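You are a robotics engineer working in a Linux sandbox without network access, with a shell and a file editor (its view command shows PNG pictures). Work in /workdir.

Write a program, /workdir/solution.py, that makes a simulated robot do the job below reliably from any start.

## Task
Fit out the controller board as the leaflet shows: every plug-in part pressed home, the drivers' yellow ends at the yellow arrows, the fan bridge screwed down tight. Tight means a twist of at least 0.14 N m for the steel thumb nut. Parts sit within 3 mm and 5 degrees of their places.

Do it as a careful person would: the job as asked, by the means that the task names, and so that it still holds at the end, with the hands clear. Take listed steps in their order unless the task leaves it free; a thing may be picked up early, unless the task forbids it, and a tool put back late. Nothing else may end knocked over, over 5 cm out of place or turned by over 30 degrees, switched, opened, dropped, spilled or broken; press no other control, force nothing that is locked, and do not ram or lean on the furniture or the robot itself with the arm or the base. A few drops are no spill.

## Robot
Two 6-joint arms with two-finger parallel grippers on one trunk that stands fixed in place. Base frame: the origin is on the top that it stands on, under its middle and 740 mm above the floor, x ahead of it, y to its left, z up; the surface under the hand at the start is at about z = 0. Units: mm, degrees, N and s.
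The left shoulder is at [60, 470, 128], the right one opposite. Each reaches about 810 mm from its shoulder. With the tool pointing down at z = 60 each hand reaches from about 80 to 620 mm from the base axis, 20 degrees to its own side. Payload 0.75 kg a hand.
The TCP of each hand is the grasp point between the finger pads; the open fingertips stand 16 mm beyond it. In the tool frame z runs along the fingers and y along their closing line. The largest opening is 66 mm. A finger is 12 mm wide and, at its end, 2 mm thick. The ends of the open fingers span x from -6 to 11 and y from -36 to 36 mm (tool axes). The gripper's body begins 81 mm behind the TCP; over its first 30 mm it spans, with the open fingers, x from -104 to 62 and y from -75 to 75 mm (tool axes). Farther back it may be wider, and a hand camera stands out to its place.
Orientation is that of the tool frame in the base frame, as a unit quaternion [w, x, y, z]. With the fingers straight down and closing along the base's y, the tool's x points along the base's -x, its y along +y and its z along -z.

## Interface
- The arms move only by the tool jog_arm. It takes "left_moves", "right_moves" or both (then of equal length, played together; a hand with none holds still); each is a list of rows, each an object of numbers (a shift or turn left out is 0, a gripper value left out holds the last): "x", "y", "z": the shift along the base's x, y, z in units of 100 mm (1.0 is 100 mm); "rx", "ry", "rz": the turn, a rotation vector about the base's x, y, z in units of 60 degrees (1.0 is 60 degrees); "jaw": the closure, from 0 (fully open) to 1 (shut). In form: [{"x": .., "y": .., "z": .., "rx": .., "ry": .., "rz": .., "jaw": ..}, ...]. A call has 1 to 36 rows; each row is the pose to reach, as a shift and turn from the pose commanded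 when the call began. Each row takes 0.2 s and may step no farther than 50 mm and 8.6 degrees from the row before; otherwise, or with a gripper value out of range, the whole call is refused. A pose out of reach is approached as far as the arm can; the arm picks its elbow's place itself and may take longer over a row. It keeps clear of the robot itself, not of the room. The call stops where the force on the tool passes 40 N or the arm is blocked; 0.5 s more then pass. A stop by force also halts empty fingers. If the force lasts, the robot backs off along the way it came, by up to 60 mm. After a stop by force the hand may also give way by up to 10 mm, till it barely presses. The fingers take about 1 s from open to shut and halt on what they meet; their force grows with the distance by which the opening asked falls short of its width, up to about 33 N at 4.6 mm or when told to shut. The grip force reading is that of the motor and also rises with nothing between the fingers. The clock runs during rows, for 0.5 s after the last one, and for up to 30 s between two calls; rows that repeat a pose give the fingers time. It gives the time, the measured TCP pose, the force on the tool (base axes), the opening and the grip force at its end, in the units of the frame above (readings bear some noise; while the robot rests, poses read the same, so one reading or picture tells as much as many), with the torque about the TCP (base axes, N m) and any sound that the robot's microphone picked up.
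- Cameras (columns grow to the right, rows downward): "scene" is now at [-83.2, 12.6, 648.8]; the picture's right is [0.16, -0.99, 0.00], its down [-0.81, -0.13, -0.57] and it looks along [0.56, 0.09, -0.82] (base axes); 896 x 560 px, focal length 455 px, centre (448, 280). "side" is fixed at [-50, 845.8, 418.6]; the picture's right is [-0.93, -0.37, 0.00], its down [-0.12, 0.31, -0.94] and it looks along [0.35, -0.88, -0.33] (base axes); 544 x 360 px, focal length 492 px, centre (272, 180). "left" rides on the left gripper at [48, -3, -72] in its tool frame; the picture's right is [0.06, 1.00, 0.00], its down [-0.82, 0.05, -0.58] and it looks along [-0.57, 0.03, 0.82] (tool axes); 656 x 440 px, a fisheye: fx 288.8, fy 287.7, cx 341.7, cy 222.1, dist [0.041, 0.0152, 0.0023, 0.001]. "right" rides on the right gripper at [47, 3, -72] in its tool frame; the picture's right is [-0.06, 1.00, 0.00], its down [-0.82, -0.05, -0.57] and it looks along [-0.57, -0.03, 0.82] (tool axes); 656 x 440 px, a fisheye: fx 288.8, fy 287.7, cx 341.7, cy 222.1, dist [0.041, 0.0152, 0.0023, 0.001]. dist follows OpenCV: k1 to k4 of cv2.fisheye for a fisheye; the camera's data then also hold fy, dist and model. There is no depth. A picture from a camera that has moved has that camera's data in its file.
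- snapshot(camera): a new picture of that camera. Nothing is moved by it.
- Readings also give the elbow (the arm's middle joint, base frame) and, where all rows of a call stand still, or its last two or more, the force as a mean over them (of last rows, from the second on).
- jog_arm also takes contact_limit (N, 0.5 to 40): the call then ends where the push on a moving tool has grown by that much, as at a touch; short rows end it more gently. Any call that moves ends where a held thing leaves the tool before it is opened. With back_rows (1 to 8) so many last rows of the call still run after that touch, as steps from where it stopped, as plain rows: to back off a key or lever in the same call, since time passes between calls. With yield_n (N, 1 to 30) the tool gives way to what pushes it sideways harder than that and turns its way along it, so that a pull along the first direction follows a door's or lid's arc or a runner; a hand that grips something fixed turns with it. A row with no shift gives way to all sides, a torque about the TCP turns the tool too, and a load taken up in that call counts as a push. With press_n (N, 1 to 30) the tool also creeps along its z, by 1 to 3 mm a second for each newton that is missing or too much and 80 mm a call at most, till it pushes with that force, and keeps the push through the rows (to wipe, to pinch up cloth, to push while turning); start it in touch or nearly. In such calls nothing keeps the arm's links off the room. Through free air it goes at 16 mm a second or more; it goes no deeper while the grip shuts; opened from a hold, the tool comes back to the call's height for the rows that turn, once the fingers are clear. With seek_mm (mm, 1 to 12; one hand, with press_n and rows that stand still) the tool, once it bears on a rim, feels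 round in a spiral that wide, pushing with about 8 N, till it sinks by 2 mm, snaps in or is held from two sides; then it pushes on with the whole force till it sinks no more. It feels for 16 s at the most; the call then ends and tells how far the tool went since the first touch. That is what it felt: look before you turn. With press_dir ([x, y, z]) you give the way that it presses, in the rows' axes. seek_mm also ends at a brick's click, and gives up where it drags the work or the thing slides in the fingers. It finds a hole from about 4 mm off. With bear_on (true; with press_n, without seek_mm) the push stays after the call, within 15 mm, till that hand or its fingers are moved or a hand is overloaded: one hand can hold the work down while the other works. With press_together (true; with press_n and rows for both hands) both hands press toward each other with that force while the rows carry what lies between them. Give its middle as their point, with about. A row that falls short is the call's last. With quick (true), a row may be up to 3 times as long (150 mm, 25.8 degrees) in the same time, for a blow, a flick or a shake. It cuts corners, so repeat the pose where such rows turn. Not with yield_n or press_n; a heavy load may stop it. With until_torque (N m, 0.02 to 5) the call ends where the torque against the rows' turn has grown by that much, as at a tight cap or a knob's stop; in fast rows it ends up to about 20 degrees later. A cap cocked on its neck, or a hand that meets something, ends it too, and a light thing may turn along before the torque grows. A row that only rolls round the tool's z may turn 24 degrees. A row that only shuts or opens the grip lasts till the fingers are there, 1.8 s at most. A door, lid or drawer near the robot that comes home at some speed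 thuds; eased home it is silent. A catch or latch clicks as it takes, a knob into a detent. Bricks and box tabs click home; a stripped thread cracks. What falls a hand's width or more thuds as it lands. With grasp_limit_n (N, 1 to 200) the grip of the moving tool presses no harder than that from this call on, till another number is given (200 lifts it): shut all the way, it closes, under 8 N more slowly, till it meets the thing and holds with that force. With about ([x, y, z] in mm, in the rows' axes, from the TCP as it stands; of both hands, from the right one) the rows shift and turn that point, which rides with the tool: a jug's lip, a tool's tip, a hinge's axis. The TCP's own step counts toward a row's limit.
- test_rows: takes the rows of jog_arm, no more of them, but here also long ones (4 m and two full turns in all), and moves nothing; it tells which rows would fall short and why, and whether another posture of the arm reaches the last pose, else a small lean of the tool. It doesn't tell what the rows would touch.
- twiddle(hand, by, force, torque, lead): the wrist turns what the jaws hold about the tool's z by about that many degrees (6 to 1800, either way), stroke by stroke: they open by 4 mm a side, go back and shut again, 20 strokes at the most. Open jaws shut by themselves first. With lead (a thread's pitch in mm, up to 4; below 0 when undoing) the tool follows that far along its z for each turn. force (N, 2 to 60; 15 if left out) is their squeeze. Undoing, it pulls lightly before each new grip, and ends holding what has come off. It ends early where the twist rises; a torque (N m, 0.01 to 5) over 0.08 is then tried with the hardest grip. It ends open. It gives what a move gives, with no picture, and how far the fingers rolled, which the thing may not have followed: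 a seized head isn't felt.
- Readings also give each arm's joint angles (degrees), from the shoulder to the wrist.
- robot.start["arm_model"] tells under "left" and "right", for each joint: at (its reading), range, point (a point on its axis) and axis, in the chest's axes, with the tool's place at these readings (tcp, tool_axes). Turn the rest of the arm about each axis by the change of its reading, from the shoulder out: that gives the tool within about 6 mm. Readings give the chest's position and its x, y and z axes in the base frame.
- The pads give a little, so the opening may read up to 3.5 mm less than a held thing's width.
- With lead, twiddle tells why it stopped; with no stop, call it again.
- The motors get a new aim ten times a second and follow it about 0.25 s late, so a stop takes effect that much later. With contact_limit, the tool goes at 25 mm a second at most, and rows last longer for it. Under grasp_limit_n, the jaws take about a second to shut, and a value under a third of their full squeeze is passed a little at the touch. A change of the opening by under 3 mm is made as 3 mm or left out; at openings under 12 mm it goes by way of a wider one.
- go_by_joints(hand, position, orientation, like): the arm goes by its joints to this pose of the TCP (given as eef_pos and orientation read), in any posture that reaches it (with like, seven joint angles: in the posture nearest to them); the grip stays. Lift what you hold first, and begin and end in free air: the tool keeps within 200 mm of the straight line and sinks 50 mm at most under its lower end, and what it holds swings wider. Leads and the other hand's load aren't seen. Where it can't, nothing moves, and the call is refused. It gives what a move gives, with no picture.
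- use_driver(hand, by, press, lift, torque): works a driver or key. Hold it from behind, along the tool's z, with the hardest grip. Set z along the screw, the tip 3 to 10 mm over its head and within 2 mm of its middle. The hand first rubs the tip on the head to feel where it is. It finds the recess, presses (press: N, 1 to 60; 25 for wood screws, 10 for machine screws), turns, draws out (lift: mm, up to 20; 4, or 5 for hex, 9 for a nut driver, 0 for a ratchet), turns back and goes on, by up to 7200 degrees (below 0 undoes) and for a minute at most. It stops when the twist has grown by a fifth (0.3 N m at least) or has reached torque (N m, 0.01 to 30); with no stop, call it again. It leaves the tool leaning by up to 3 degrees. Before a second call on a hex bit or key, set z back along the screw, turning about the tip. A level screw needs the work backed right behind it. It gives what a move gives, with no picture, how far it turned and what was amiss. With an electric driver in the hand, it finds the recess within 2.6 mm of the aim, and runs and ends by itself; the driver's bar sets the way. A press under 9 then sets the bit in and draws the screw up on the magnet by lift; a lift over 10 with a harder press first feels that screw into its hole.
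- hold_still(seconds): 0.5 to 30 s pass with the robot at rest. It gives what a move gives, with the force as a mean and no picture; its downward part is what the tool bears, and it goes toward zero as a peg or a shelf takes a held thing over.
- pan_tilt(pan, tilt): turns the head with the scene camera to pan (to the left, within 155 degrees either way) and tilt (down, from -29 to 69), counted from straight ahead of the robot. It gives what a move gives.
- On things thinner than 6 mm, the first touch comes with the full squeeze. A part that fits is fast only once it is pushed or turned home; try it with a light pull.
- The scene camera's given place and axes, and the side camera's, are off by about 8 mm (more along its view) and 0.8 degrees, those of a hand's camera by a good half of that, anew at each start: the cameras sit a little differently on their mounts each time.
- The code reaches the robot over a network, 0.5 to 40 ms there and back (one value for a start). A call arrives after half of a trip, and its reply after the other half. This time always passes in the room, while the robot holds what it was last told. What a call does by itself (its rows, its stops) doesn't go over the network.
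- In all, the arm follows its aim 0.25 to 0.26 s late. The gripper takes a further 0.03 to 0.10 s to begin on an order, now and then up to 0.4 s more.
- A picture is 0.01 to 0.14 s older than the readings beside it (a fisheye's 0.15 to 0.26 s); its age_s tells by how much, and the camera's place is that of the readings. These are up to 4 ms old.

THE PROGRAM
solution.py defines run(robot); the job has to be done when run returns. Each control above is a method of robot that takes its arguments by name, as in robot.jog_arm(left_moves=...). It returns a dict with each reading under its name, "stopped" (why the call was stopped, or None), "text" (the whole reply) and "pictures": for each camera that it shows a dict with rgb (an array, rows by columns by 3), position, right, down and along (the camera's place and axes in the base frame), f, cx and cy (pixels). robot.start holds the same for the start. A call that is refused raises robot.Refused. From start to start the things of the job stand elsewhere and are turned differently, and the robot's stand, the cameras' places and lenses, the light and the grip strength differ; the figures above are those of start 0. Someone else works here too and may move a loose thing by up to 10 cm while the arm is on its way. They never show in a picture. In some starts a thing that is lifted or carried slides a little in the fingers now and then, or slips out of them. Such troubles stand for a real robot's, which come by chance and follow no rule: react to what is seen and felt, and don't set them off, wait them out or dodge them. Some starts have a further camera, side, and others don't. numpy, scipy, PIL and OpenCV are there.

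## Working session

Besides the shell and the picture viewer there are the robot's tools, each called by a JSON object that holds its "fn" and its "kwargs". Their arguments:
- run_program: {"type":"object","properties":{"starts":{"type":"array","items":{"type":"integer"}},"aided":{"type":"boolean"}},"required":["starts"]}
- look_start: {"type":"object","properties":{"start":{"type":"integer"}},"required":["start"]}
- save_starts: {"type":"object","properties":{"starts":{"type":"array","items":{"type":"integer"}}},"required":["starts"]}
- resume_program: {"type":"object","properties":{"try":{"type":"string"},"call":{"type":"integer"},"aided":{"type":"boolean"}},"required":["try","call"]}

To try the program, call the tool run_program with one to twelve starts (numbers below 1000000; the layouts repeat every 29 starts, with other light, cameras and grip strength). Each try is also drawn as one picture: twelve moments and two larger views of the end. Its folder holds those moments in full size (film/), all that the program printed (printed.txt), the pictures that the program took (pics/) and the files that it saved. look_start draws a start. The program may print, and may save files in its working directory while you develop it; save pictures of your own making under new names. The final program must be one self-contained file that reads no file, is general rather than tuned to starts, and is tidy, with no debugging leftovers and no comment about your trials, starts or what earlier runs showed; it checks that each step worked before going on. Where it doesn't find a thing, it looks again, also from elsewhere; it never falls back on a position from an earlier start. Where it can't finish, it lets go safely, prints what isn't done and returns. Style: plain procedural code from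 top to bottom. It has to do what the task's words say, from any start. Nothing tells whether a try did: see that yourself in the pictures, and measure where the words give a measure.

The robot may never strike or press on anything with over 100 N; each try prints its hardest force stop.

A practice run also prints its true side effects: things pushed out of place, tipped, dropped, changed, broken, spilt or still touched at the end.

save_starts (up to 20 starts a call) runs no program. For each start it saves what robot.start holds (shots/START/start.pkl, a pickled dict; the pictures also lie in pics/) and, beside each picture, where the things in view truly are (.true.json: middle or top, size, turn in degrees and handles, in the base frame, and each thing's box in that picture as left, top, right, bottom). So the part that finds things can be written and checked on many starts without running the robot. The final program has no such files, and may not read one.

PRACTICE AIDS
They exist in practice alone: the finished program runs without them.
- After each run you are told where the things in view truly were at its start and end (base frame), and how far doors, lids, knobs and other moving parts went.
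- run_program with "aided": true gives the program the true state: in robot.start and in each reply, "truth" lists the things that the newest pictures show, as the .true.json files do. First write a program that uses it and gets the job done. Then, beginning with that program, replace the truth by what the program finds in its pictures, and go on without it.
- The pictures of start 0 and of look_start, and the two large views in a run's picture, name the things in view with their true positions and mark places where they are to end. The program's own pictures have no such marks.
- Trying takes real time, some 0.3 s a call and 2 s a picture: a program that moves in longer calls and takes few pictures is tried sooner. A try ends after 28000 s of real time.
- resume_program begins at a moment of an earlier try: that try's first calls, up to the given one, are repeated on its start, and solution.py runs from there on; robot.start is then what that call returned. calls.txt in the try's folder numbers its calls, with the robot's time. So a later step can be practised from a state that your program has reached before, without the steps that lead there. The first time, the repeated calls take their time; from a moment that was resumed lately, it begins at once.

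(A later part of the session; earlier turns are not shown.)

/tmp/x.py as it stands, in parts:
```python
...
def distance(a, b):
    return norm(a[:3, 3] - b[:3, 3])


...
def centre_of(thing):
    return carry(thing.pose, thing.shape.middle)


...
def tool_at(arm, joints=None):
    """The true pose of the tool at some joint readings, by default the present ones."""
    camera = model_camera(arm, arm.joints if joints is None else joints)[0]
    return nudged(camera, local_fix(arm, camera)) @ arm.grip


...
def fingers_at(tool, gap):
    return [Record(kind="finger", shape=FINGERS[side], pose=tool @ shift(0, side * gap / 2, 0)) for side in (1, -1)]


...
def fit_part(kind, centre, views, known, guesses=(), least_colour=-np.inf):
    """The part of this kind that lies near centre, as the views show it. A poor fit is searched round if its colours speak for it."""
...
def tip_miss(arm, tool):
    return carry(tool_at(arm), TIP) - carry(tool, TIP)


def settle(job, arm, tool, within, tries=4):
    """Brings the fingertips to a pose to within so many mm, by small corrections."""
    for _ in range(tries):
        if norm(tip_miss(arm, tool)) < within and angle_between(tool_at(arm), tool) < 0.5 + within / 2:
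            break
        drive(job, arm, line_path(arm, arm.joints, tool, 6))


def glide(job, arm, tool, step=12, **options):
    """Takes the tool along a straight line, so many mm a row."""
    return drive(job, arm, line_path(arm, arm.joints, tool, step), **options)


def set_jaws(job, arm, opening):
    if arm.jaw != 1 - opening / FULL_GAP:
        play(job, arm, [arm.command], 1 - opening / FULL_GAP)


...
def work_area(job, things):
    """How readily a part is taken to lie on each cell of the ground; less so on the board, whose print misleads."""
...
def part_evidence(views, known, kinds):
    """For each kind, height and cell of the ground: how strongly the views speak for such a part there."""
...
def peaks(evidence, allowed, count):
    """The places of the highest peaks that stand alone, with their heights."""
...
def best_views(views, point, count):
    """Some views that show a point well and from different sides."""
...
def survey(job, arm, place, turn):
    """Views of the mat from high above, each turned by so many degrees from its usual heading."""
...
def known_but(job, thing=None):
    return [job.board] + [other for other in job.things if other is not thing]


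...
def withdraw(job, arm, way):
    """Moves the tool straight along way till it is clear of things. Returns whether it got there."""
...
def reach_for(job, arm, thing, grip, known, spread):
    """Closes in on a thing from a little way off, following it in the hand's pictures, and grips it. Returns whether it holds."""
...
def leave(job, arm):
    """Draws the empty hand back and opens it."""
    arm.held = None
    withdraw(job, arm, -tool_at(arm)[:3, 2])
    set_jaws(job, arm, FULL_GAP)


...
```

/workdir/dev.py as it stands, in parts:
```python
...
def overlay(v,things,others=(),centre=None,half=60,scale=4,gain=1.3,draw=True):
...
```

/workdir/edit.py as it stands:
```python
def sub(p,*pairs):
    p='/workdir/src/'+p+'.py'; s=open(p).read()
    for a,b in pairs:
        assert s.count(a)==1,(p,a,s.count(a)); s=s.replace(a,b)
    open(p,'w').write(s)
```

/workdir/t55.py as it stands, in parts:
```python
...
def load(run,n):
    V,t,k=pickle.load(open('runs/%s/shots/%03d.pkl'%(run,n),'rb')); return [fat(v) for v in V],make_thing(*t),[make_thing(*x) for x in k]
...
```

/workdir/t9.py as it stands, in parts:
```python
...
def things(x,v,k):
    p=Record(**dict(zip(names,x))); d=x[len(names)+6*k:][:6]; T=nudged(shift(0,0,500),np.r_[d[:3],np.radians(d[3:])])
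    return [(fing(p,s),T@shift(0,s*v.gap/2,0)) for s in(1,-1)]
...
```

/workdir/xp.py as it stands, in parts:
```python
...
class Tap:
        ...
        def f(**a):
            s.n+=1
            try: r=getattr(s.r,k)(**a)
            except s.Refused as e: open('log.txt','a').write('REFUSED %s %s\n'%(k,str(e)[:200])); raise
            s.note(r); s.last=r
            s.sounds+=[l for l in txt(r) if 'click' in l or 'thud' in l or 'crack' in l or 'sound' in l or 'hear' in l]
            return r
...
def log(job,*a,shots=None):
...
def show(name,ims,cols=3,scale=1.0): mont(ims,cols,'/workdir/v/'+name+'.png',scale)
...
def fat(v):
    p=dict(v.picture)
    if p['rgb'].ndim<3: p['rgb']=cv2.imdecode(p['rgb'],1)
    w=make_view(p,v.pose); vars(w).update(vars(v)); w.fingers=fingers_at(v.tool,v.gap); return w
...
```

```bash
cd /workdir && cat > e65.py <<'E'
from edit import sub
sub('m_act',
('''    return bool(clear) and not glide(job, arm, clear[0], 8, holds=1, touching=True)["stopped"] and norm(tip_miss(arm, clear[0])) < 10
''','''    return bool(clear) and not glide(job, arm, clear[0], 8, touching=True)["stopped"] and distance(tool, tool_at(arm)) > 10
'''),
('''till it is clear of things. Returns whether it got there."""''','''till it is clear of things. Returns whether it got away."""'''),
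('''        settle(job, arm, tool, 0.6, 3)
    log(job, "at grip"''','''        settle(job, arm, tool, 0.6, 3)
    settle(job, arm, tool, 2, 4)
    log(job, "at grip"'''),
('''    if norm(tip_miss(arm, tool)) > 3:
        return False
''','''    if norm(tip_miss(arm, tool) @ tool[:3, :3] - Z) > 3.6:
        return False
'''),
('''        if thing.met < 0.2:
            return False
''','''        if thing.met < 0.16:
            return False
'''),
('''            if not reach_for(job, left, part, grip, known_but(job) + fingers_at(tool_at(right), right.gap), (0.8, 0.012)):
                leave(job, left)
                break
''','''            if not reach_for(job, left, part, grip, known_but(job) + fingers_at(tool_at(right), right.gap), (0.8, 0.012)):
                withdraw(job, left, -tool_at(left)[:3, 2])
                set_jaws(job, left, 40)
                continue
'''))
E
python3 e65.py; cat > t67.py <<'E'
from xp import *
run=sys.argv[1]; kind=sys.argv[2]; c=np.array(eval(sys.argv[3]),float)
ck=min(glob.glob(run+'/ck/*.pkl'),key=lambda f:int(os.path.basename(f)[:-4]))
job,_=pickle.load(open(ck,'rb')); D=pickle.load(open(run+'/survey.pkl','rb')); V=[fat(v) for v in D['views']]
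c=c+np.r_[job.grid%50-25,0]
K=[job.board]+[t for t in job.things if t.kind not in DULL_KINDS]
ev=part_evidence(V,K,[kind])[kind]
for h,s in peaks(ev,work_area(job,job.things),14): print('%.2f'%h,s,'<<<' if norm((s-c)[:2])<12 else '')
B=best_views(V,c,4); f=fit_part(kind,c,B,K); print(centre_of(f),f.met,f.colour,f.trust)
show('a',[overlay(v,[f],K,c,40,3,1.0,d) for d in (0,1) for v in B],4)
E
timeout 200 python3 t67.py runs/030_start14 nut "(280,352,13)"; awk '/=== task 7/,0' runs/030_start17/log.txt | head -3 >/dev/null; tail -75 runs/030_start18/settle.txt | head -24 | sed 's/leads.*//; s/  */ /g'
```

```text
1.43 [144. 196.  16.] 
0.70 [256. -90.  10.] 
0.48 [268. 156.   4.] 
0.46 [256. 142.   4.] 
0.33 [360. -36.  16.] 
0.33 [300. 276.  32.] 
0.29 [248. 370.  10.] 
0.29 [236. 180.   4.] 
0.28 [276. -40.  23.] 
0.27 [364. 326.   4.] 
0.20 [236. 232.  10.] 
0.20 [490. 136.  10.] 
0.19 [106. -84.   4.] 
0.17 [344. 226.  10.] 
[286.39 360.65  12.65] 0.745018983646139 0.09996486946001709 0.12375474591153476
right 0 1.93 [-1.79 -0.69 0.25] dq [ 0.06 0.18 -0.18 0.25 -0.3 -0.09] 
right 1 0.39 [-0.07 0.35 -0.15] dq [ 0. 0.14 -0.32 -0.04 0.38 0.33] 
right 0 0.92 [0.37 0.83 0.08] dq [ 0.03 -0.26 0.5 -0.02 -0.23 -0.13] 
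right 1 3.61 [-0.43 -0.42 -3.56] dq [-0.09 -0.09 -0.42 0.22 0.48 -0.05] 
right 2 0.42 [ 0.19 -0.37 -0.01] dq [-0.01 0.06 -0.13 -0.1 0.06 0.39] 
right 0 1.28 [ 0.17 1.26 -0.21] dq [-0.03 -0.28 0.46 0.09 -0.19 -0.08] 
right 1 1.76 [ 1.3 -1.19 0.08] dq [-0.03 0.26 -0.46 -0.35 0.29 -0.05] 
right 2 0.28 [0.22 0.09 0.14] dq [-0.02 0.14 -0.23 -0.01 0.3 -0.01] 
right 0 1.30 [-0.65 -1.12 0.1 ] dq [ 0.03 0.2 -0.35 0.04 0.08 0.08] 
right 1 1.07 [ 0.75 -0.75 0.14] dq [ 0.01 0.18 -0.3 -0.28 0.19 0.19] 
right 2 0.66 [-0.16 -0.63 0.11] dq [-0.01 0.09 -0.13 0.04 -0.02 0.19] 
left 0 5.74 [ 2.39 1.35 -5.04] dq [ 0.18 -0.47 0.08 0.47 0.1 -0.2 ] 
left 1 2.84 [-2.32 -0.6 -1.54] dq [-0.23 -0.19 0.01 0.03 -0.15 0.28] 
left 2 1.45 [-0.82 -1.15 -0.31] dq [-0.13 -0.1 0.05 -0.14 0.08 0.19] 
left 0 2.10 [-0.84 1.18 -1.52] dq [ 0.04 0.01 -0.34 -0.02 -0.05 -0.01] 
left 1 0.82 [ 0.33 -0.44 0.6 ] dq [ 0. 0.09 -0.06 -0.1 0.19 0.37] 
left 2 0.77 [ 0.33 -0.34 0.6 ] dq [ 0.01 0.1 -0.09 -0.1 0.19 0.39] 
left 0 1.06 [-0.47 0.15 -0.94] dq [ 0.05 -0.24 0.15 -0.2 -0.26 0. ] 
left 1 0.30 [-0.13 -0.02 0.27] dq [ 0.02 0.16 -0.18 -0.07 0.22 -0.02] 
left 0 1.10 [ 0.57 -0.32 0.88] dq [ 0.1 0.19 -0.08 -0.12 0.21 0.08] 
left 1 1.10 [ 0.55 -0.9 0.31] dq [ 0.06 -0.02 0.1 -0.14 0.13 0.05] 
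left 2 1.25 [-0.68 0.8 -0.68] dq [-0.05 0.07 -0.25 0.06 0.12 -0.24] 
left 3 1.15 [ 0.3 -0.86 0.7 ] dq [-0.03 0.04 0.1 -0.02 0.05 0.31] 
left 0 2.92 [-0.14 1.84 -2.26] dq [ 0.02 0.12 -0.66 0.1 0.3 -0.11] 
```

View /workdir/v/a.png

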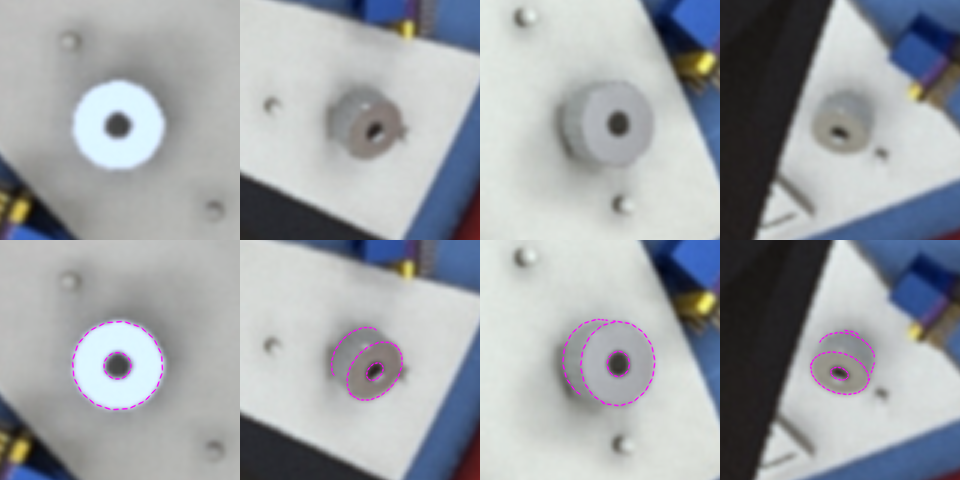

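```bash
cd /workdir; ls; wc -l src/*.py; ls runs | tail -15; cat full.py
```

```text
__pycache__
build.py
crop.py
data
dev.py
e50.py
e51.py
e52.py
e60.py
e61.py
e62.py
e63.py
e64.py
e65.py
edit.py
full.py
ins.py
lg.sh
mont.py
o11.txt
o2.txt
o3.txt
o8.txt
pics
runs
scan.py
shots
shots.py
solution.py
src
start0
t1.py
t10.py
t11.py
t12.py
t13.py
t14.py
t15.py
t16.py
t17.py
t18.py
t19.py
t2.py
t20.py
t21.py
t22.py
t23.py
t24.py
t25.py
t26.py
t27.py
t28.py
t29.py
t3.py
t30.py
t31.py
t32.py
t4.py
t40.py
t41.py
t42.py
t43.py
t44.py
t5.py
t50.py
t51.py
t52.py
t53.py
t54.py
t55.py
t6.py
t60.py
t61.py
t62.py
t63.py
t64.py
t65.py
t66.py
t67.py
t7.py
t8.py
t9.py
t_fing.py
truth.pkl
v
why.py
xlib.py
xp.py
   242 src/a_geometry.py
   166 src/b_models.py
   145 src/c_arm.py
    77 src/d_grid.py
    84 src/e_edges.py
   256 src/f_search.py
   118 src/g_look.py
   139 src/h_move.py
   170 src/i_room.py
    98 src/j_travel.py
   230 src/k_find.py
    51 src/k_survey.py
   167 src/l_plan.py
   290 src/m_act.py
   235 src/n_fit.py
   137 src/o_run.py
  2605 total
029_start6
029_start7
029_start8
030_start10
030_start11
030_start12
030_start13
030_start14
030_start15
030_start16
030_start17
030_start18
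030_start19
030_start20
030_start9
import sys; sys.path.insert(0,'/workdir')
from xp import *
import traceback,resource
ORDER=None
LIMIT=3300
def run(robot):
    watchdog(5400)
    job,views=start_job(robot); done=[]
    pickle.dump(dict(views=[slim(v) for v in views],truth=job.robot.truth),open('survey.pkl','wb')); del views
    for i in ORDER or range(14):
        kind,goals=job.tasks[i]
        checkpoint(job,'task %d'%i); log(job,'=== task',i,kind)
        try: ok=do_task(job,kind,goals)
        except Exception: open('log.txt','a').write('EXC '+traceback.format_exc()); ok=False
        log(job,'done',i,kind,ok,'rss',resource.getrusage(resource.RUSAGE_SELF).ru_maxrss//1024); done.append(int(ok))
        if job.reply['t']>LIMIT or (not ok and any(a.held for a in job.arms.values())): break
    stand_down(job)
    print(''.join(map(str,done)))
```

```bash
cd /workdir; cat src/k_find.py src/k_survey.py
```

```text
# ---------------------------------------------------------------- finding the large things

CELL = 2.0
GROUND = np.stack(np.meshgrid(np.arange(-40, 640, CELL), np.arange(-200, 620, CELL), indexing="ij"), -1)
ON_THE_MAT = np.diag(np.array([8, 8, 0.3, 0.002, 0.002, 0.1]) ** -2)
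FREE = np.diag(np.array([8, 8, 5, 0.08, 0.08, 0.1]) ** -2)


def ground_at(height):
    return np.dstack([GROUND, np.full(GROUND.shape[:2], height)])


def open_pixels(view):
    """Which pixels of a view show something other than its rim and the fingers."""
    mask = view.valid.copy()
    for finger in view.fingers:
        for solid in finger.shape.solids:
            points = np.concatenate([np.linspace(a, b, 8) for a, b, *_ in solid_faces(solid)[1]])
            cv2.fillConvexPoly(mask, cv2.convexHull(pixels_of(view, carry(finger.pose, points)).astype(np.int32)), 0)
    return cv2.erode(mask, np.ones((7, 7)))


def ground_evidence(views, paint, height):
    """For each cell of the ground, how strongly the views speak for this paint at this height."""
    points, total, weights = ground_at(height), 0, 0.05
    for view in views:
        pixels = pixels_of(view, points)
        cells = colour_cells(sample(view.smooth, pixels))
        weight = sample(open_pixels(view), pixels) * (view.pose[2, 3] / norm(points - view.pose[:3, 3], axis=2)) ** 3
        total = total + weight * paint_evidence(cells, (PAINT_TABLE[0, cells] + PAINT_TABLE[-1, cells]) / 2, PAINT_NAMES.index(paint))
        weights = weights + weight
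    return (total / weights).astype(np.float32)


def footprint(solids, place, size, corner):
    mask = np.zeros(size, np.float32)
    for solid in solids:
        corners = (carry(place, solid.lower)[:, :2] - corner) / CELL
        cv2.fillConvexPoly(mask, np.rint(16 * corners[:, ::-1]).astype(np.int32), 1, shift=4)
    return mask


def best_place(evidence, solids, taken=(), yaws=range(-90, 90, 3)):
    """The level pose at which a footprint covers most evidence and has least round it, apart from what is taken."""
    half = int(max(norm(solid.lower, axis=1).max() for solid in solids) / CELL) + 6
    for thing in taken:
        evidence = evidence * (1 - cv2.dilate(footprint(thing.shape.firm, thing.pose, evidence.shape, GROUND[0, 0]), np.ones((3, 3))))
    padded = cv2.copyMakeBorder(evidence, half, half, half, half, cv2.BORDER_CONSTANT)
    best = -np.inf, None
    for yaw in yaws:
        inside = footprint(solids, pose(turn_about(Z, yaw)), (2 * half + 1,) * 2, -half * CELL)
        scores = cv2.matchTemplate(padded, 2 * inside - cv2.dilate(inside, np.ones((9, 9))), cv2.TM_CCORR)
        if scores.max() > best[0]:
            best = scores.max(), pose(turn_about(Z, yaw), (*GROUND.reshape(-1, 2)[scores.argmax()], 0))
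    return best[1]


def best_fit(things, views, known, prior):
    """Of some guesses at a large thing, the one whose edges fit the views best."""
    for thing in things:
        near = sorted(views, key=lambda view: -view_worth(view, thing.pose[:3, 3]))[:5]
        thing.met = refine(thing, near, known, (6, 4, 3, 2, 1.5, 1.2), prior)
    return max(things, key=lambda thing: thing.met)


def view_worth(view, point):
    """How well a view shows a point: its scale there, less where the rim or the fingers are near."""
    if not hasattr(view, "opening"):
        view.opening = blur(open_pixels(view), 8)
    offset = point - view.pose[:3, 3]
    return sample(view.opening, pixels_of(view, point[None]))[0] ** 4 * 200 * (-offset[2]) ** 0.5 / norm(offset) ** 1.5


def place_of_board(views):
    return best_place(ground_evidence(views, "pcb", PCB_TOP), SHAPES["board"].firm[1:2])


def work_area(job, things):
    """How readily a part is taken to lie on each cell of the ground; less so on the board, whose print misleads."""
    places = carry(inverse(job.board.pose), ground_at(0))
    allowed = (places[..., 1] < 252) & (places[..., 0] > -270) & ((places[..., 0] < 175) | (places[..., 1] < 222))
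    for thing in things:
        places = carry(inverse(thing.pose), ground_at(0))
        if thing.kind == "leaflet":
            allowed &= places[..., 0] < -5
        if thing.kind == "bench":
            allowed &= places[..., 1] > -30
    robot = footprint(job.surroundings[0].shape.firm, np.eye(4), allowed.shape, GROUND[0, 0])
    board = footprint(job.board.shape.firm[1:2], job.board.pose, allowed.shape, GROUND[0, 0])
    return allowed * (1 - cv2.dilate(robot, np.ones((11, 11)))) * (1 - 0.6 * board)


def find_bridge(job, views, known, guesses=()):
    """The bridge, lying about level on its rest or the mat, or else in any way where most of its paint shows."""
    plate, allowed = SHAPES["bridge"].firm[:1], work_area(job, known) > 0
    place = best_place(ground_evidence(views, "teal", 13) * allowed, plate, [thing for thing in known if thing.kind != "rest"])
    lies = ((12, X, 0), (1, X, 0), (7, X, 4), (7, X, -4), (7, Y, 14), (7, Y, -14))
    guesses = [*guesses, *(place @ pose(turn_about(axis, tilt), (0, 0, height)) for height, axis, tilt in lies)]
    found = [best_fit([make_thing("bridge", guess) for guess in guesses], views, known, FREE)]
    if found[0].met < 0.45:
        centre = best_place(ground_evidence(views, "teal", 26) * allowed, plate)[:3, 3] + 28 * Z
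        if best_views(views, centre, 4):
            found.append(fit_part("bridge", centre, best_views(views, centre, 4), known))
    bridge = best_fit(found, views, known, FREE)
    bridge.trust = bridge.met - 0.3
    return bridge


def find_fixtures(job, views):
    """The leaflet, the tray, the holders, the bridge and its rest, as far as the views show them."""
    white = ground_evidence(views, "holder", 5)
    behind = carry(inverse(job.board.pose), ground_at(0))
    strip = best_place(ground_evidence(views, "paper", 3) * (behind[..., 0] > 150) * (behind[..., 1] < 240),
                       [block(0, 0, 14, 420, (0, 1), "paper")], yaws=range(-15, 16))
    found = [make_thing("leaflet", strip @ shift(-9, 0, 0))]
    before = carry(inverse(strip), ground_at(0))[..., 0] < -8
    white *= before & (behind[..., 1] > -320) & (behind[..., 1] < 260)
    wood = ground_evidence(views, "wood", 0) * before * (behind[..., 0] > -200)
    edge = np.cumsum(np.clip(wood, -1, 1).sum(0)).argmax()
    found.append(make_thing("bench", shift(job.board.pose[0, 3], GROUND[0, edge, 1] + CELL / 2, 0)))
    place = best_place(ground_evidence(views, "tray", 10), SHAPES["tray"].firm[:1])
    found.append(best_fit([make_thing("tray", place)], views, [], ON_THE_MAT))
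    for _ in range(2):
        place = best_place(white, SHAPES["plug holder"].firm[:1], [job.board, *found])
        guesses = [make_thing(kind, place @ pose(turn_about(Z, turn))) for kind in ("driver holder", "plug holder") for turn in (0, 180)]
        found.append(best_fit(guesses, views, [job.board], ON_THE_MAT))
    if not any(thing.kind == "bridge" for thing in job.fitted):
        found.append(find_bridge(job, views, [job.board, *job.fitted, *found]))
    rest = best_fit([make_thing("rest", best_place(white, SHAPES["rest"].firm, [job.board, *found]))], views, found, ON_THE_MAT)
    if rest.met < 0.35:
        under = make_thing("rest", pose(frame(Z, found[-1].pose[:3, 0]), found[-1].pose[:3, 3] * [1, 1, 0]))
        rest = next((thing for thing in job.things if thing.kind == "rest"), under)
    return [*found, rest]


# ---------------------------------------------------------------- finding the small parts

TELLING_PAINTS = {"driver": ("navy", "purple", "yellow", "gold"), "red fuse": ("red",), "blue fuse": ("blue",), "relay": ("grey",),
                  "memory stick": ("cream",), "green plug": ("green",), "orange plug": ("orange",), "black plug": ("black",),
                  "nut": ("steel",)}
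DULL_KINDS = ("blue fuse", "black plug", "nut", "memory stick")
HEIGHTS, LEAST_TRUST = (4, 10, 16, 23, 32), 0.025


def expectation(view, known):
    """For every other pixel of a view: its colour's cell, how likely known things make that, and their range."""
    rows, columns = view.valid.shape
    rays = pixel_rays(view.lens, np.stack(np.meshgrid(np.arange(0, columns, 2), np.arange(0, rows, 2)), -1)) @ view.pose[:3, :3].T
    hits = trace(known, view.pose[:3, 3], rays.reshape(-1, 3))
    cells = colour_cells(view.smooth[::2, ::2])
    odds = background_odds(cells, hits.paints.reshape(cells.shape), 0.9)
    return cells, odds, (hits.ranges.reshape(cells.shape) * open_pixels(view)[::2, ::2]).astype(np.float32)


def part_evidence(views, known, kinds):
    """For each kind, height and cell of the ground: how strongly the views speak for such a part there."""
    points = np.array([ground_at(height) for height in HEIGHTS], np.float32)
    totals, weights = dict.fromkeys(kinds, 0), 0.25
    for view in views:
        cells, odds, ranges = expectation(view, known)
        pixels = np.array([pixels_of(view, level) / 2 for level in points], np.float32)
        reach = norm(points - view.pose[:3, 3].astype(np.float32), axis=-1)
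        weight = (sample(ranges, pixels) > reach - 8) * (float(view.pose[2, 3]) / reach) ** 2 * (200 / reach)
        weights = weights + weight
        for kind in kinds:
            evidence = np.max([paint_evidence(cells, odds, PAINT_NAMES.index(paint)) for paint in TELLING_PAINTS[kind]], 0)
            totals[kind] = totals[kind] + weight * sample(np.maximum(evidence, -0.7).astype(np.float32), pixels)
    return {kind: np.array([blur(level, 1.8) for level in total / weights]) for kind, total in totals.items()}


def peaks(evidence, allowed, count):
    """The places of the highest peaks that stand alone, with their heights."""
    best = np.maximum(evidence.max(0), 0).astype(np.float32)
    best = (best - cv2.morphologyEx(best, cv2.MORPH_OPEN, np.ones((17, 17))) - blur(best, 8)) * allowed
    i, k = np.nonzero((best == cv2.dilate(best, np.ones((11, 11)))) & (best > 0))
    order = np.argsort(-best[i, k])[:count]
    return [(best[a, b], np.r_[GROUND[a, b], HEIGHTS[evidence[:, a, b].argmax()]]) for a, b in zip(i[order], k[order])]


def best_views(views, point, count):
    """Some views that show a point well and from different sides."""
    worths, sides, chosen = np.array([view_worth(view, point) for view in views]), unit([view.pose[:3, 3] - point for view in views]), []
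    for _ in range(count):
        index = worths.argmax()
        if worths[index] > 0.03:
            chosen.append(views[index])
            worths = worths * np.minimum(1, norm(sides - sides[index], axis=1) / 0.6)
    return chosen


def overlaps(thing, others):
    """Whether a thing takes up room that another one has."""
    points = carry(thing.pose, 0.6 * thing.shape.edges.points[::3] + 0.4 * thing.shape.middle)
    return any(np.mean(clearance(other.shape.bulk, carry(inverse(other.pose), points)) < -0.5) > 0.2 for other in others)


def sticks_in_holders(views, known):
    """The stick where it stands in its pocket. It hardly shows against the holder, but it hides the pocket's dark slot."""
    sticks = []
    for holder in [thing for thing in known if thing.kind == "plug holder"]:
        stick = make_thing("memory stick", holder.pose @ shift(*STICK_POCKET))
        near, slot = best_views(views, centre_of(stick), 4), carry(stick.pose, np.outer((-4, 0, 4), Y))
        shades = [sample(view.smooth, pixels_of(view, slot)).mean() for view in near]
        if len(near) > 1 and np.quantile(shades, 0.3) > 88:
            stick.met, stick.trust = refine(stick, near, known, prior=np.diag(np.repeat([0.6, 0.02], 3) ** -2.0)), 0.25
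            sticks.append(stick)
    return sticks


def find_parts(job, views, wanted):
    """The parts that the views show beyond the known things, of each kind up to as many as wanted names."""
    known, allowed, found = [job.board, *job.things], work_area(job, job.things), []
    for kinds in ([kind for kind in TELLING_PAINTS if kind not in DULL_KINDS], DULL_KINDS):
        kinds = [kind for kind in kinds if kind in wanted]
        evidence, guesses = part_evidence(views, known + found, kinds), []
        for kind in kinds:
            spots = peaks(evidence[kind], allowed, wanted.count(kind) + 3)
            for height, spot in spots:
                if height > 0.25 * spots[0][0] and len(best_views(views, spot, 4)) > 1:
                    guesses.append(fit_part(kind, spot, best_views(views, spot, 4), known + found, least_colour=0.5))
        if "memory stick" in kinds:
            guesses += sticks_in_holders(views, known + found)
        for thing in sorted(guesses, key=lambda thing: -thing.trust):
            if thing.trust > LEAST_TRUST and [t.kind for t in found].count(thing.kind) < wanted.count(thing.kind) \
                    and not overlaps(thing, [t for t in known + found if t.kind in PART_SOLIDS]):
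                found.append(thing)
        job.guesses = getattr(job, "guesses", []) + guesses  # dev
    return found


# ---------------------------------------------------------------- surveying the work place

# Where each hand looks in the survey, from the board's middle, and toward which heading.
SURVEY = {"left": [(0, 0, 0), (140, 170, 50), (20, 190, 100), (-130, 130, 60), (-30, 120, -130), (-150, -20, -170),
                   (-40, -120, -100), (110, -70, -50), (150, 60, 10), (10, 20, -90)],
          "right": [(0, -150, 90), (-140, -170, 160), (-30, -130, 170), (130, -180, 50), (120, -210, -10), (-100, -200, -60),
                    (10, -190, 10)]}


def glance(job):
    """The board's place as the head's camera shows it. The arms are lifted aside first."""
    for arm in job.arms.values():
        follow(job, arm, [arm.home])
    take_reply(job, job.robot.pan_tilt(pan=22, tilt=58))
    take_reply(job, job.robot.hold_still(seconds=0.5))
    picture = job.robot.snapshot(camera="scene")["pictures"]["scene"]
    return place_of_board([make_view(picture, read_camera(picture))])


def survey(job, arm, place, turn):
    """Views of the mat from high above, each turned by so many degrees from its usual heading."""
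    maps = relief([*job.surroundings, obstacle([box((-300, 230), (-320, 400), (0, 70), "mat")], place),
                   obstacle(leaflet_solids(), place @ shift(185, 0, 0))])
    views = [look_at(job, arm, maps, carry(place, (x, y, 0)), 230, heading + turn) for x, y, heading in SURVEY[arm.hand]]
    go_home(job, arm, maps)
    return [view for view in views if view and view.marks_met[0] > 0.6 * view.marks_met[1]]


def first_survey(job):
    """Calibrates both arms and finds the board. Returns the views."""
    place, views = glance(job), []
    job.surroundings = surroundings(job, place)
    for arm in job.arms.values():
        own = survey(job, arm, place, 0)
        find_fingers(arm, own[-5:])
        views += own
        job.board = best_fit([make_thing("board", place_of_board(views))], views, [], ON_THE_MAT)
    job.surroundings = surroundings(job, job.board.pose)
    return views


def take_stock(job, views):
    """Makes the list of things anew: the fitted parts, and the fixtures and loose parts that the views show."""
    job.things = job.fitted + find_fixtures(job, views)
    wanted = [kind for kind, _ in job.tasks]
    for thing in job.fitted:
        wanted.remove(thing.kind)
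    job.things += find_parts(job, views, wanted)
    log(job, "stock", [(thing.kind, round(getattr(thing, "trust", 0), 2), check(job, thing)) for thing in job.things if thing.kind in PART_SOLIDS])  # dev
```

```bash
cd /workdir; cat src/o_run.py src/l_plan.py
```

```text
# ---------------------------------------------------------------- the job

def task_list(board):
    """The leaflet's steps in order: each part's kind and the poses that it may end in."""
    tasks = [("driver", [board @ shift(x, y, SOCKET_TOP)]) for x, y in DRIVER_SOCKETS]
    for kind in ("blue fuse", "red fuse", "relay", "memory stick", "green plug", "orange plug", "black plug"):
        goal = board @ shift(*SOCKETS[kind], SOCKET_TOP)
        tasks.append((kind, [goal] if kind == "memory stick" else [goal, goal @ HALF_TURN]))
    bridge = board @ shift(POSTS[0][0], 0, POST_TOP)
    tasks.append(("bridge", [bridge, bridge @ HALF_TURN]))
    return tasks + [("nut", [board @ pose(turn_about(Z, turn), (x, y, SEAT_HEIGHT)) for turn in range(0, 360, 30)]) for x, y in POSTS]


def loose(job, kind):
    """The parts of a kind that are not fitted yet: first those that stand upright and have given no trouble."""
    things = [thing for thing in job.things if thing.kind == kind and not any(thing is other for other in job.fitted)]
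    return sorted(things, key=lambda thing: 3 * sum(norm(centre_of(thing) - spot) < 12 for spot in job.troubles)
                  - thing.pose[2, 2] - getattr(thing, "trust", 1))


def look_again(job):
    job.surveys += 1
    turn = 25 * job.surveys % 90 - 40
    take_stock(job, [view for arm in job.arms.values() for view in survey(job, arm, job.board.pose, turn)])


def best_plan(job, thing, goals):
    """How to take a part: straight to its place, by way of the right hand, or first to a free spot. None if there is no way."""
    maps = room_maps(job, thing)
    finals = fitting_grips(job, maps, thing.kind, goals)
    plan = direct_plan(job, maps, thing, finals)
    if (plan is None or plan.worth < 2) and thing.kind != "bridge":
        plan = max(filter(None, [plan, handover_plan(job, maps, thing, finals)]), key=lambda plan: plan.worth, default=None)
    if plan is None or (plan.worth < 1.1 and not any(norm(centre_of(thing) - spot) < 12 for spot in job.free_spots)):
        plan = moving_plan(job, maps, thing) or plan
    return plan


def fetch(job, kind, goals):
    """One step toward having a part of this kind in the left hand, held so that it can be put home."""
    right = job.arms["right"]
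    if right.held:
        if not hand_over(job, fitting_grips(job, room_maps(job), kind, goals)):
            log(job, "handover failed")  # dev
            put_away(job, right)
        return
    if job.lost_at is not None:
        point, job.lost_at = job.lost_at, None
        search_near(job, kind, point)
    if not loose(job, kind):
        look_again(job)
        return
    thing = inspect(job, loose(job, kind)[0])
    if thing is None:
        return
    plan = best_plan(job, thing, goals)
    if plan is None:
        log(job, "no plan")  # dev
        checkpoint(job, "no plan", thing=thing)  # dev
        job.troubles.append(centre_of(thing))
        return
    log(job, "plan", plan.arm.hand, "aside" * plan.aside, "worth %.2f hold %.2f margin %.1f slant %.0f width %.1f" % (plan.worth, plan.pick.holds, plan.pick.margins, slants(plan.pick.at), plan.pick.widths), "up", thing.pose[2, :3])  # dev
    if not take_up(job, plan.arm, thing, plan.pick):
        log(job, "take failed")  # dev
        job.troubles.append(centre_of(thing))
        plan.arm.failures.append(plan.pick.at)
    elif plan.aside:
        put_away(job, plan.arm)


def is_home(job, thing, goals, checks):
    """Turns a nut tight, or looks whether a part is home, pressing it first if it was not at earlier checks. Returns it if all is well."""
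    if thing.kind == "nut":
        return thing if tighten(job, goals[0]) else None
    felt = press_home(job, thing, nearest_goal(thing, goals)) if checks and thing.kind != "bridge" else 0
    found = inspect(job, thing, 0.01 if abs(felt) < 2 else 0.05)
    if found is None:
        return None
    aside, up, turn = misfit(found, goals)
    log(job, "SEAT", thing.kind, "felt %.1f aside %.1f up %.1f turn %.1f" % (felt, aside, up, turn), check(job, found, True))  # dev
    return found if aside < 2 and up < 0.45 + 0.12 * checks and turn < 2.5 + 0.5 * checks else None


def do_task(job, kind, goals):
    """Works on one step of the leaflet till it is done. Returns whether it is."""
    left, checks = job.arms["left"], 0
    for _ in range(20):
        placed = [thing for thing in loose(job, kind) if np.all(np.less(misfit(thing, goals), (3, 8, 10)))]
        if left.held:
            checks = 0
            if not put_in_place(job, goals):
                log(job, "put failed")  # dev
                put_away(job, left)
        elif placed and checks < 5:
            thing = is_home(job, placed[0], goals, checks)
            checks += 1
            if thing:
                job.fitted.append(thing)
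                return True
        else:
            fetch(job, kind, goals)
    return False


def begin(robot):
    return Record(robot=robot, arms={hand: make_arm(robot.start, hand) for hand in ("left", "right")}, reply=robot.start, grid=None,
                  board=None, surroundings=[], things=[], fitted=[], tasks=[], troubles=[], free_spots=[], surveys=0, lost_at=None)


def stand_down(job):
    """Lays down what the hands still hold and takes them clear of the work."""
    for arm in job.arms.values():
        if arm.held:
            put_away(job, arm)
    for arm in job.arms.values():
        if not go_home(job, arm, room_maps(job)):
            withdraw(job, arm, Z)
            go_home(job, arm, room_maps(job))


def run(robot):
    job = begin(robot)
    try:
        views = first_survey(job)
        job.tasks = task_list(job.board.pose)
        take_stock(job, views)
        del views
        for kind, goals in job.tasks:
            if not do_task(job, kind, goals):
                break
    except robot.Refused as refusal:
        print("A call was refused:", refusal)
    stand_down(job)
    undone = [kind for kind, _ in job.tasks[len(job.fitted):]] if job.tasks else ["all"]
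    print("Not done: " + ", ".join(undone) if undone else "The board is fitted out.")


# ---------------------------------------------------------------- planning how a part gets to its place

HALF_TURN = pose(turn_about(Z, 180))
STANDOFF = 50


def opening_for(widths, spare):
    return np.maximum(widths + spare, 12.5)


def slants(tools):
    return np.degrees(np.arccos(np.clip(-tools[..., 2, 2], -1, 1)))


def reach_room(arm, tools):
    """The least room of the joints at these poses, a little back from them and a little over them."""
    stations = np.array([tools, tools @ shift(0, 0, -STANDOFF), shift(0, 0, 30) @ tools])
    return joint_room(arm, joints_to(arm, stations, UPRIGHT_WRIST)).min(0)


def finger_room(maps, tools, gaps):
    """The margin that the fingers keep from things at these poses and on their way in."""
    points = finger_points(gaps)
    return np.minimum(side_room(maps, carry_each(tools, points)), side_room(maps, carry_each(tools @ shift(0, 0, -9), points[:, ::3])))


def body_headroom(maps, tools):
    """How far the hand's body stays over things at these poses, and over a wide margin round them on its way there."""
    return np.minimum(headroom(maps[2], carry_each(tools, BODY_SKIN)),
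                      headroom(maps[-1], carry_each(tools @ shift(0, 0, -STANDOFF), BODY_SKIN)) - 4)


def usable_grips(arm, maps, places, grips, steepest):
    """The grips that a hand can take or leave among the things, with how far it may open there and what each is worth."""
    tools = places @ grips.tools
    grips = Record(**{**vars(grips), "at": tools, "room": reach_room(arm, tools)})
    grips = select(grips, (slants(tools) < steepest) & (grips.room > 2))
    grips = select(grips, in_batches(functools.partial(body_headroom, maps), 200, grips.at) > 4)
    rooms = [in_batches(functools.partial(finger_room, maps), 100, grips.at, opening_for(grips.widths, spare) if spare else grips.widths)
             for spare in (0, 3.4, 6, 9)]
    rooms = np.minimum.accumulate(rooms)[1:]
    margins = np.minimum(rooms, np.array([[1.4], [2.7], [4.2]])) + np.array([[0], [0.01], [0.02]])
    grips.margins = margins.max(0)
    grips.openings = opening_for(grips.widths, np.array([3.4, 6, 9])[margins.argmax(0)])
    grips.worths = grips.holds + 0.3 * np.sqrt(np.abs(grips.margins) / 3) * np.where(grips.margins > 0, 1, -2) \
        - 0.003 * slants(grips.at) - 0.3 * np.maximum(0, 1 - grips.room / 12)
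    for tool in arm.failures:
        grips.worths -= 0.25 * (norm(grips.at[:, :3, 3] - tool[:3, 3], axis=1) < 7) * (np.sum(grips.at[:, :3, :3] * tool[:3, :3], (1, 2)) > 2.8)
    return select(grips, np.argsort(-grips.worths)[:np.sum(grips.margins > -1)])


def fitting_grips(job, maps, kind, goals):
    """The grips with which the left hand can bring a part home, each with the pose that the part then has."""
    grips = turning_grips() if kind == "nut" else grips_of(kind)
    grips = select(grips, (slants(grips.tools) < 31) & (grips.holds > 0.55))
    goals = goals[::4] if kind == "nut" else goals
    grips = Record(**{name: np.concatenate([column] * len(goals)) for name, column in vars(grips).items()},
                   goals=np.repeat(goals, len(grips.tools), 0))
    grips = usable_grips(job.arms["left"], maps, grips.goals, grips, 32)
    tips = carry_each(grips.tools, TIP[None])[:, 0]
    across = np.abs(grips.tools[:, 1 if kind in ("driver", "bridge") else 0, 1]) < 0.5
    grips.worths += - 0.012 * slants(grips.tools) - 0.1 * np.maximum(0, 3 - tips[:, 2])
    if kind == "nut":
        grips.worths += 0.003 * np.minimum(grips.room, 60)
    else:
        grips.worths -= 0.2 * across + 0.03 * norm(tips[:, :2] - (kind == "driver") * np.array([2, 0]), axis=1)
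    return select(grips, np.argsort(-grips.worths)[:np.sum(grips.margins > 0)])


def direct_plan(job, maps, thing, finals):
    """The best grip with which the left hand takes a part as it lies and brings it home, or None."""
    finals = Record(**vars(finals), index=np.arange(len(finals.worths)))
    picks = usable_grips(job.arms["left"], maps, thing.pose, finals, 55)
    if len(picks.worths):
        totals = picks.worths + finals.worths[picks.index]
        best = totals.argmax()
        return Record(worth=totals[best], arm=job.arms["left"], pick=select(picks, best), aside=False)


@functools.cache
def meeting_poses():
    turns = Rotation.random(2500, np.random.default_rng(5)).as_matrix()
    places = [(x, y, z) for x, y in ((210, -10), (280, -10)) for z in (115, 150, 190)]
    return np.array([pose(turn, place) for place in places for turn in turns])


def meeting_places(job, maps, giver, taker):
    """The best poses of a part at which the right hand, with one grip, can pass it to the left one, with another."""
    places, costs = meeting_poses(), meeting_poses()[:, 2, 3] * 0.003
    for arm, grip in ((job.arms["right"], giver), (job.arms["left"], taker)):
        tools = places @ grip
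        keep = (tools[:, 2, 2] < 0.3) & (tools[:, 1, 2] * np.sign(arm.shoulder[1]) < 0.3)
        places, costs, tools = places[keep], costs[keep], tools[keep]
        room = reach_room(arm, tools)
        costs = costs + 0.03 * np.maximum(0, 30 - room) + 0.3 * (tools @ arm.mount)[:, 2, 2]
        places, costs = places[room > 8], costs[room > 8]
    clear = np.min([in_batches(lambda tools: hand_headroom(maps, tools, 30), 300, places @ grip @ shift(0, 0, back))
                    for grip in (giver, taker) for back in (0, -STANDOFF)], 0)
    return places[np.argsort(costs + 9 * (clear < 15))[:min(4, np.sum(clear >= 15))]]


def takers_for(giver, width, finals):
    """The final grips that leave room for the fingers of another grip, each worth less the nearer it comes to them."""
    finals = select(finals, finals.tools[:, :3, 2] @ giver[:3, 2] < 0.3)
    if len(finals.worths):
        apart = np.minimum(*(hands_apart(giver, width, finals.tools, gaps) for gaps in (finals.widths, opening_for(finals.widths, 6))))
        finals.worths = finals.worths - 0.2 * np.maximum(0, 3.5 - apart)
        finals = select(finals, apart > 0.8)
    if len(finals.worths):
        apart = bodies_apart(giver, finals.tools)
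        finals.worths = finals.worths - 0.015 * np.maximum(0, 32 - apart)
        finals = select(finals, np.argsort(-finals.worths + 9 * (apart < 16))[:np.sum(apart >= 16)])
    return finals


def distinct(grips, count):
    return select(grips, np.sort(np.unique(grips.tools.round(1), axis=0, return_index=True)[1])[:count])


def handover_plan(job, maps, thing, finals):
    """The best grip for the right hand to take a part with, so that the left one can take it over; or None."""
    picks = usable_grips(job.arms["right"], maps, thing.pose, grips_of(thing.kind), 50)
    finals, pairs = distinct(finals, 160), []
    for index in range(min(len(picks.worths), 500)):
        pick, leading = select(picks, index), max((pair[0] for pair in pairs), default=-9)
        takers = takers_for(pick.tools, pick.widths, select(finals, pick.worths + finals.worths > leading - 0.03))
        if len(takers.worths):
            pairs.append((pick.worths + takers.worths[0], pick, takers.tools[0]))
    for worth, pick, taker in sorted(pairs, key=lambda pair: -pair[0])[:12]:
        if len(meeting_places(job, maps, pick.tools, taker)):
            return Record(worth=worth - 0.35, arm=job.arms["right"], pick=pick, aside=False)


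def moving_plan(job, maps, thing):
    """The best grip of either hand for carrying a part to a free spot, or None."""
    plans = []
    for arm, (grips, spare) in itertools.product(job.arms.values(), ((grips_of(thing.kind), 0), (rough_grips(thing.kind), 5.9))):
        picks = usable_grips(arm, maps, thing.pose, grips, 55)
        picks = select(picks, picks.openings > picks.widths + spare)
        if len(picks.worths):
            plans.append(Record(worth=picks.worths[0], arm=arm, pick=select(picks, 0), aside=True))
    return max(plans, key=lambda plan: plan.worth, default=None)


def resting_places(job, arm, maps):
    """Poses in which the part in a hand can be laid on a free spot that both hands reach, the best first."""
    held, spots = arm.held, np.array([(x, y, 0) for x in range(100, 380, 12) for y in range(-80, 130, 12)], float)
    taken = (maps[0] > 0.5).astype(np.uint8)
    room = cv2.distanceTransform(1 - taken, cv2.DIST_L2, 5)[tuple((spots[:, :2] - MAP_CORNER).astype(int).T)]
    far = np.max([norm(spots - one.shoulder * [1, 1, 0], axis=1) for one in job.arms.values()], 0)
    costs = 0.04 * np.maximum(0, 42 - room) + 0.012 * np.maximum(0, far - 510) + 0.02 * np.maximum(0, 175 - norm(spots, axis=1))
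    order = np.argsort(costs + 9 * (room < held.shape.radius + 4))[:12]
    flats = FLAT_TURNS[4:5] if held.kind == "bridge" else FLAT_TURNS
    turns = np.array([turn_about(Z, yaw) @ flat for flat in flats for yaw in range(0, 360, 30)])
    lifts = -lowest_points(held.kind, turns, np.zeros((len(turns), 3)))
    places = np.array([pose(turn, spot + lift * Z - turn @ held.shape.middle) for spot in spots[order] for turn, lift in zip(turns, lifts)])
    tools = places @ inverse(held.in_hand)
    sunk = np.maximum(0, 0.5 - carry_each(tools, finger_points(held.width + 8, 50))[..., 2].min(1))
    costs = np.repeat(costs[order], len(turns)) + 0.004 * slants(tools) + 0.3 * sunk + 0.02 * np.maximum(0, 20 - reach_room(arm, tools)) \
        + 0.1 * np.tile(lifts, len(order)) / held.shape.radius + (0.3 if "fuse" in held.kind else -0.6) * (places[:, 2, 2] > 0.9)
    places[:, 2, 3] += sunk
    tools[:, 2, 3] += sunk
    fit = (reach_room(arm, tools) > 2) & (sunk < 5) & (body_headroom(maps, tools) > 6)
    fit &= headroom(maps[2], carry_each(tools, finger_points(held.width + 10)[::3])) > -0.5
    return places[fit][np.argsort(costs[fit])[:5]]
```

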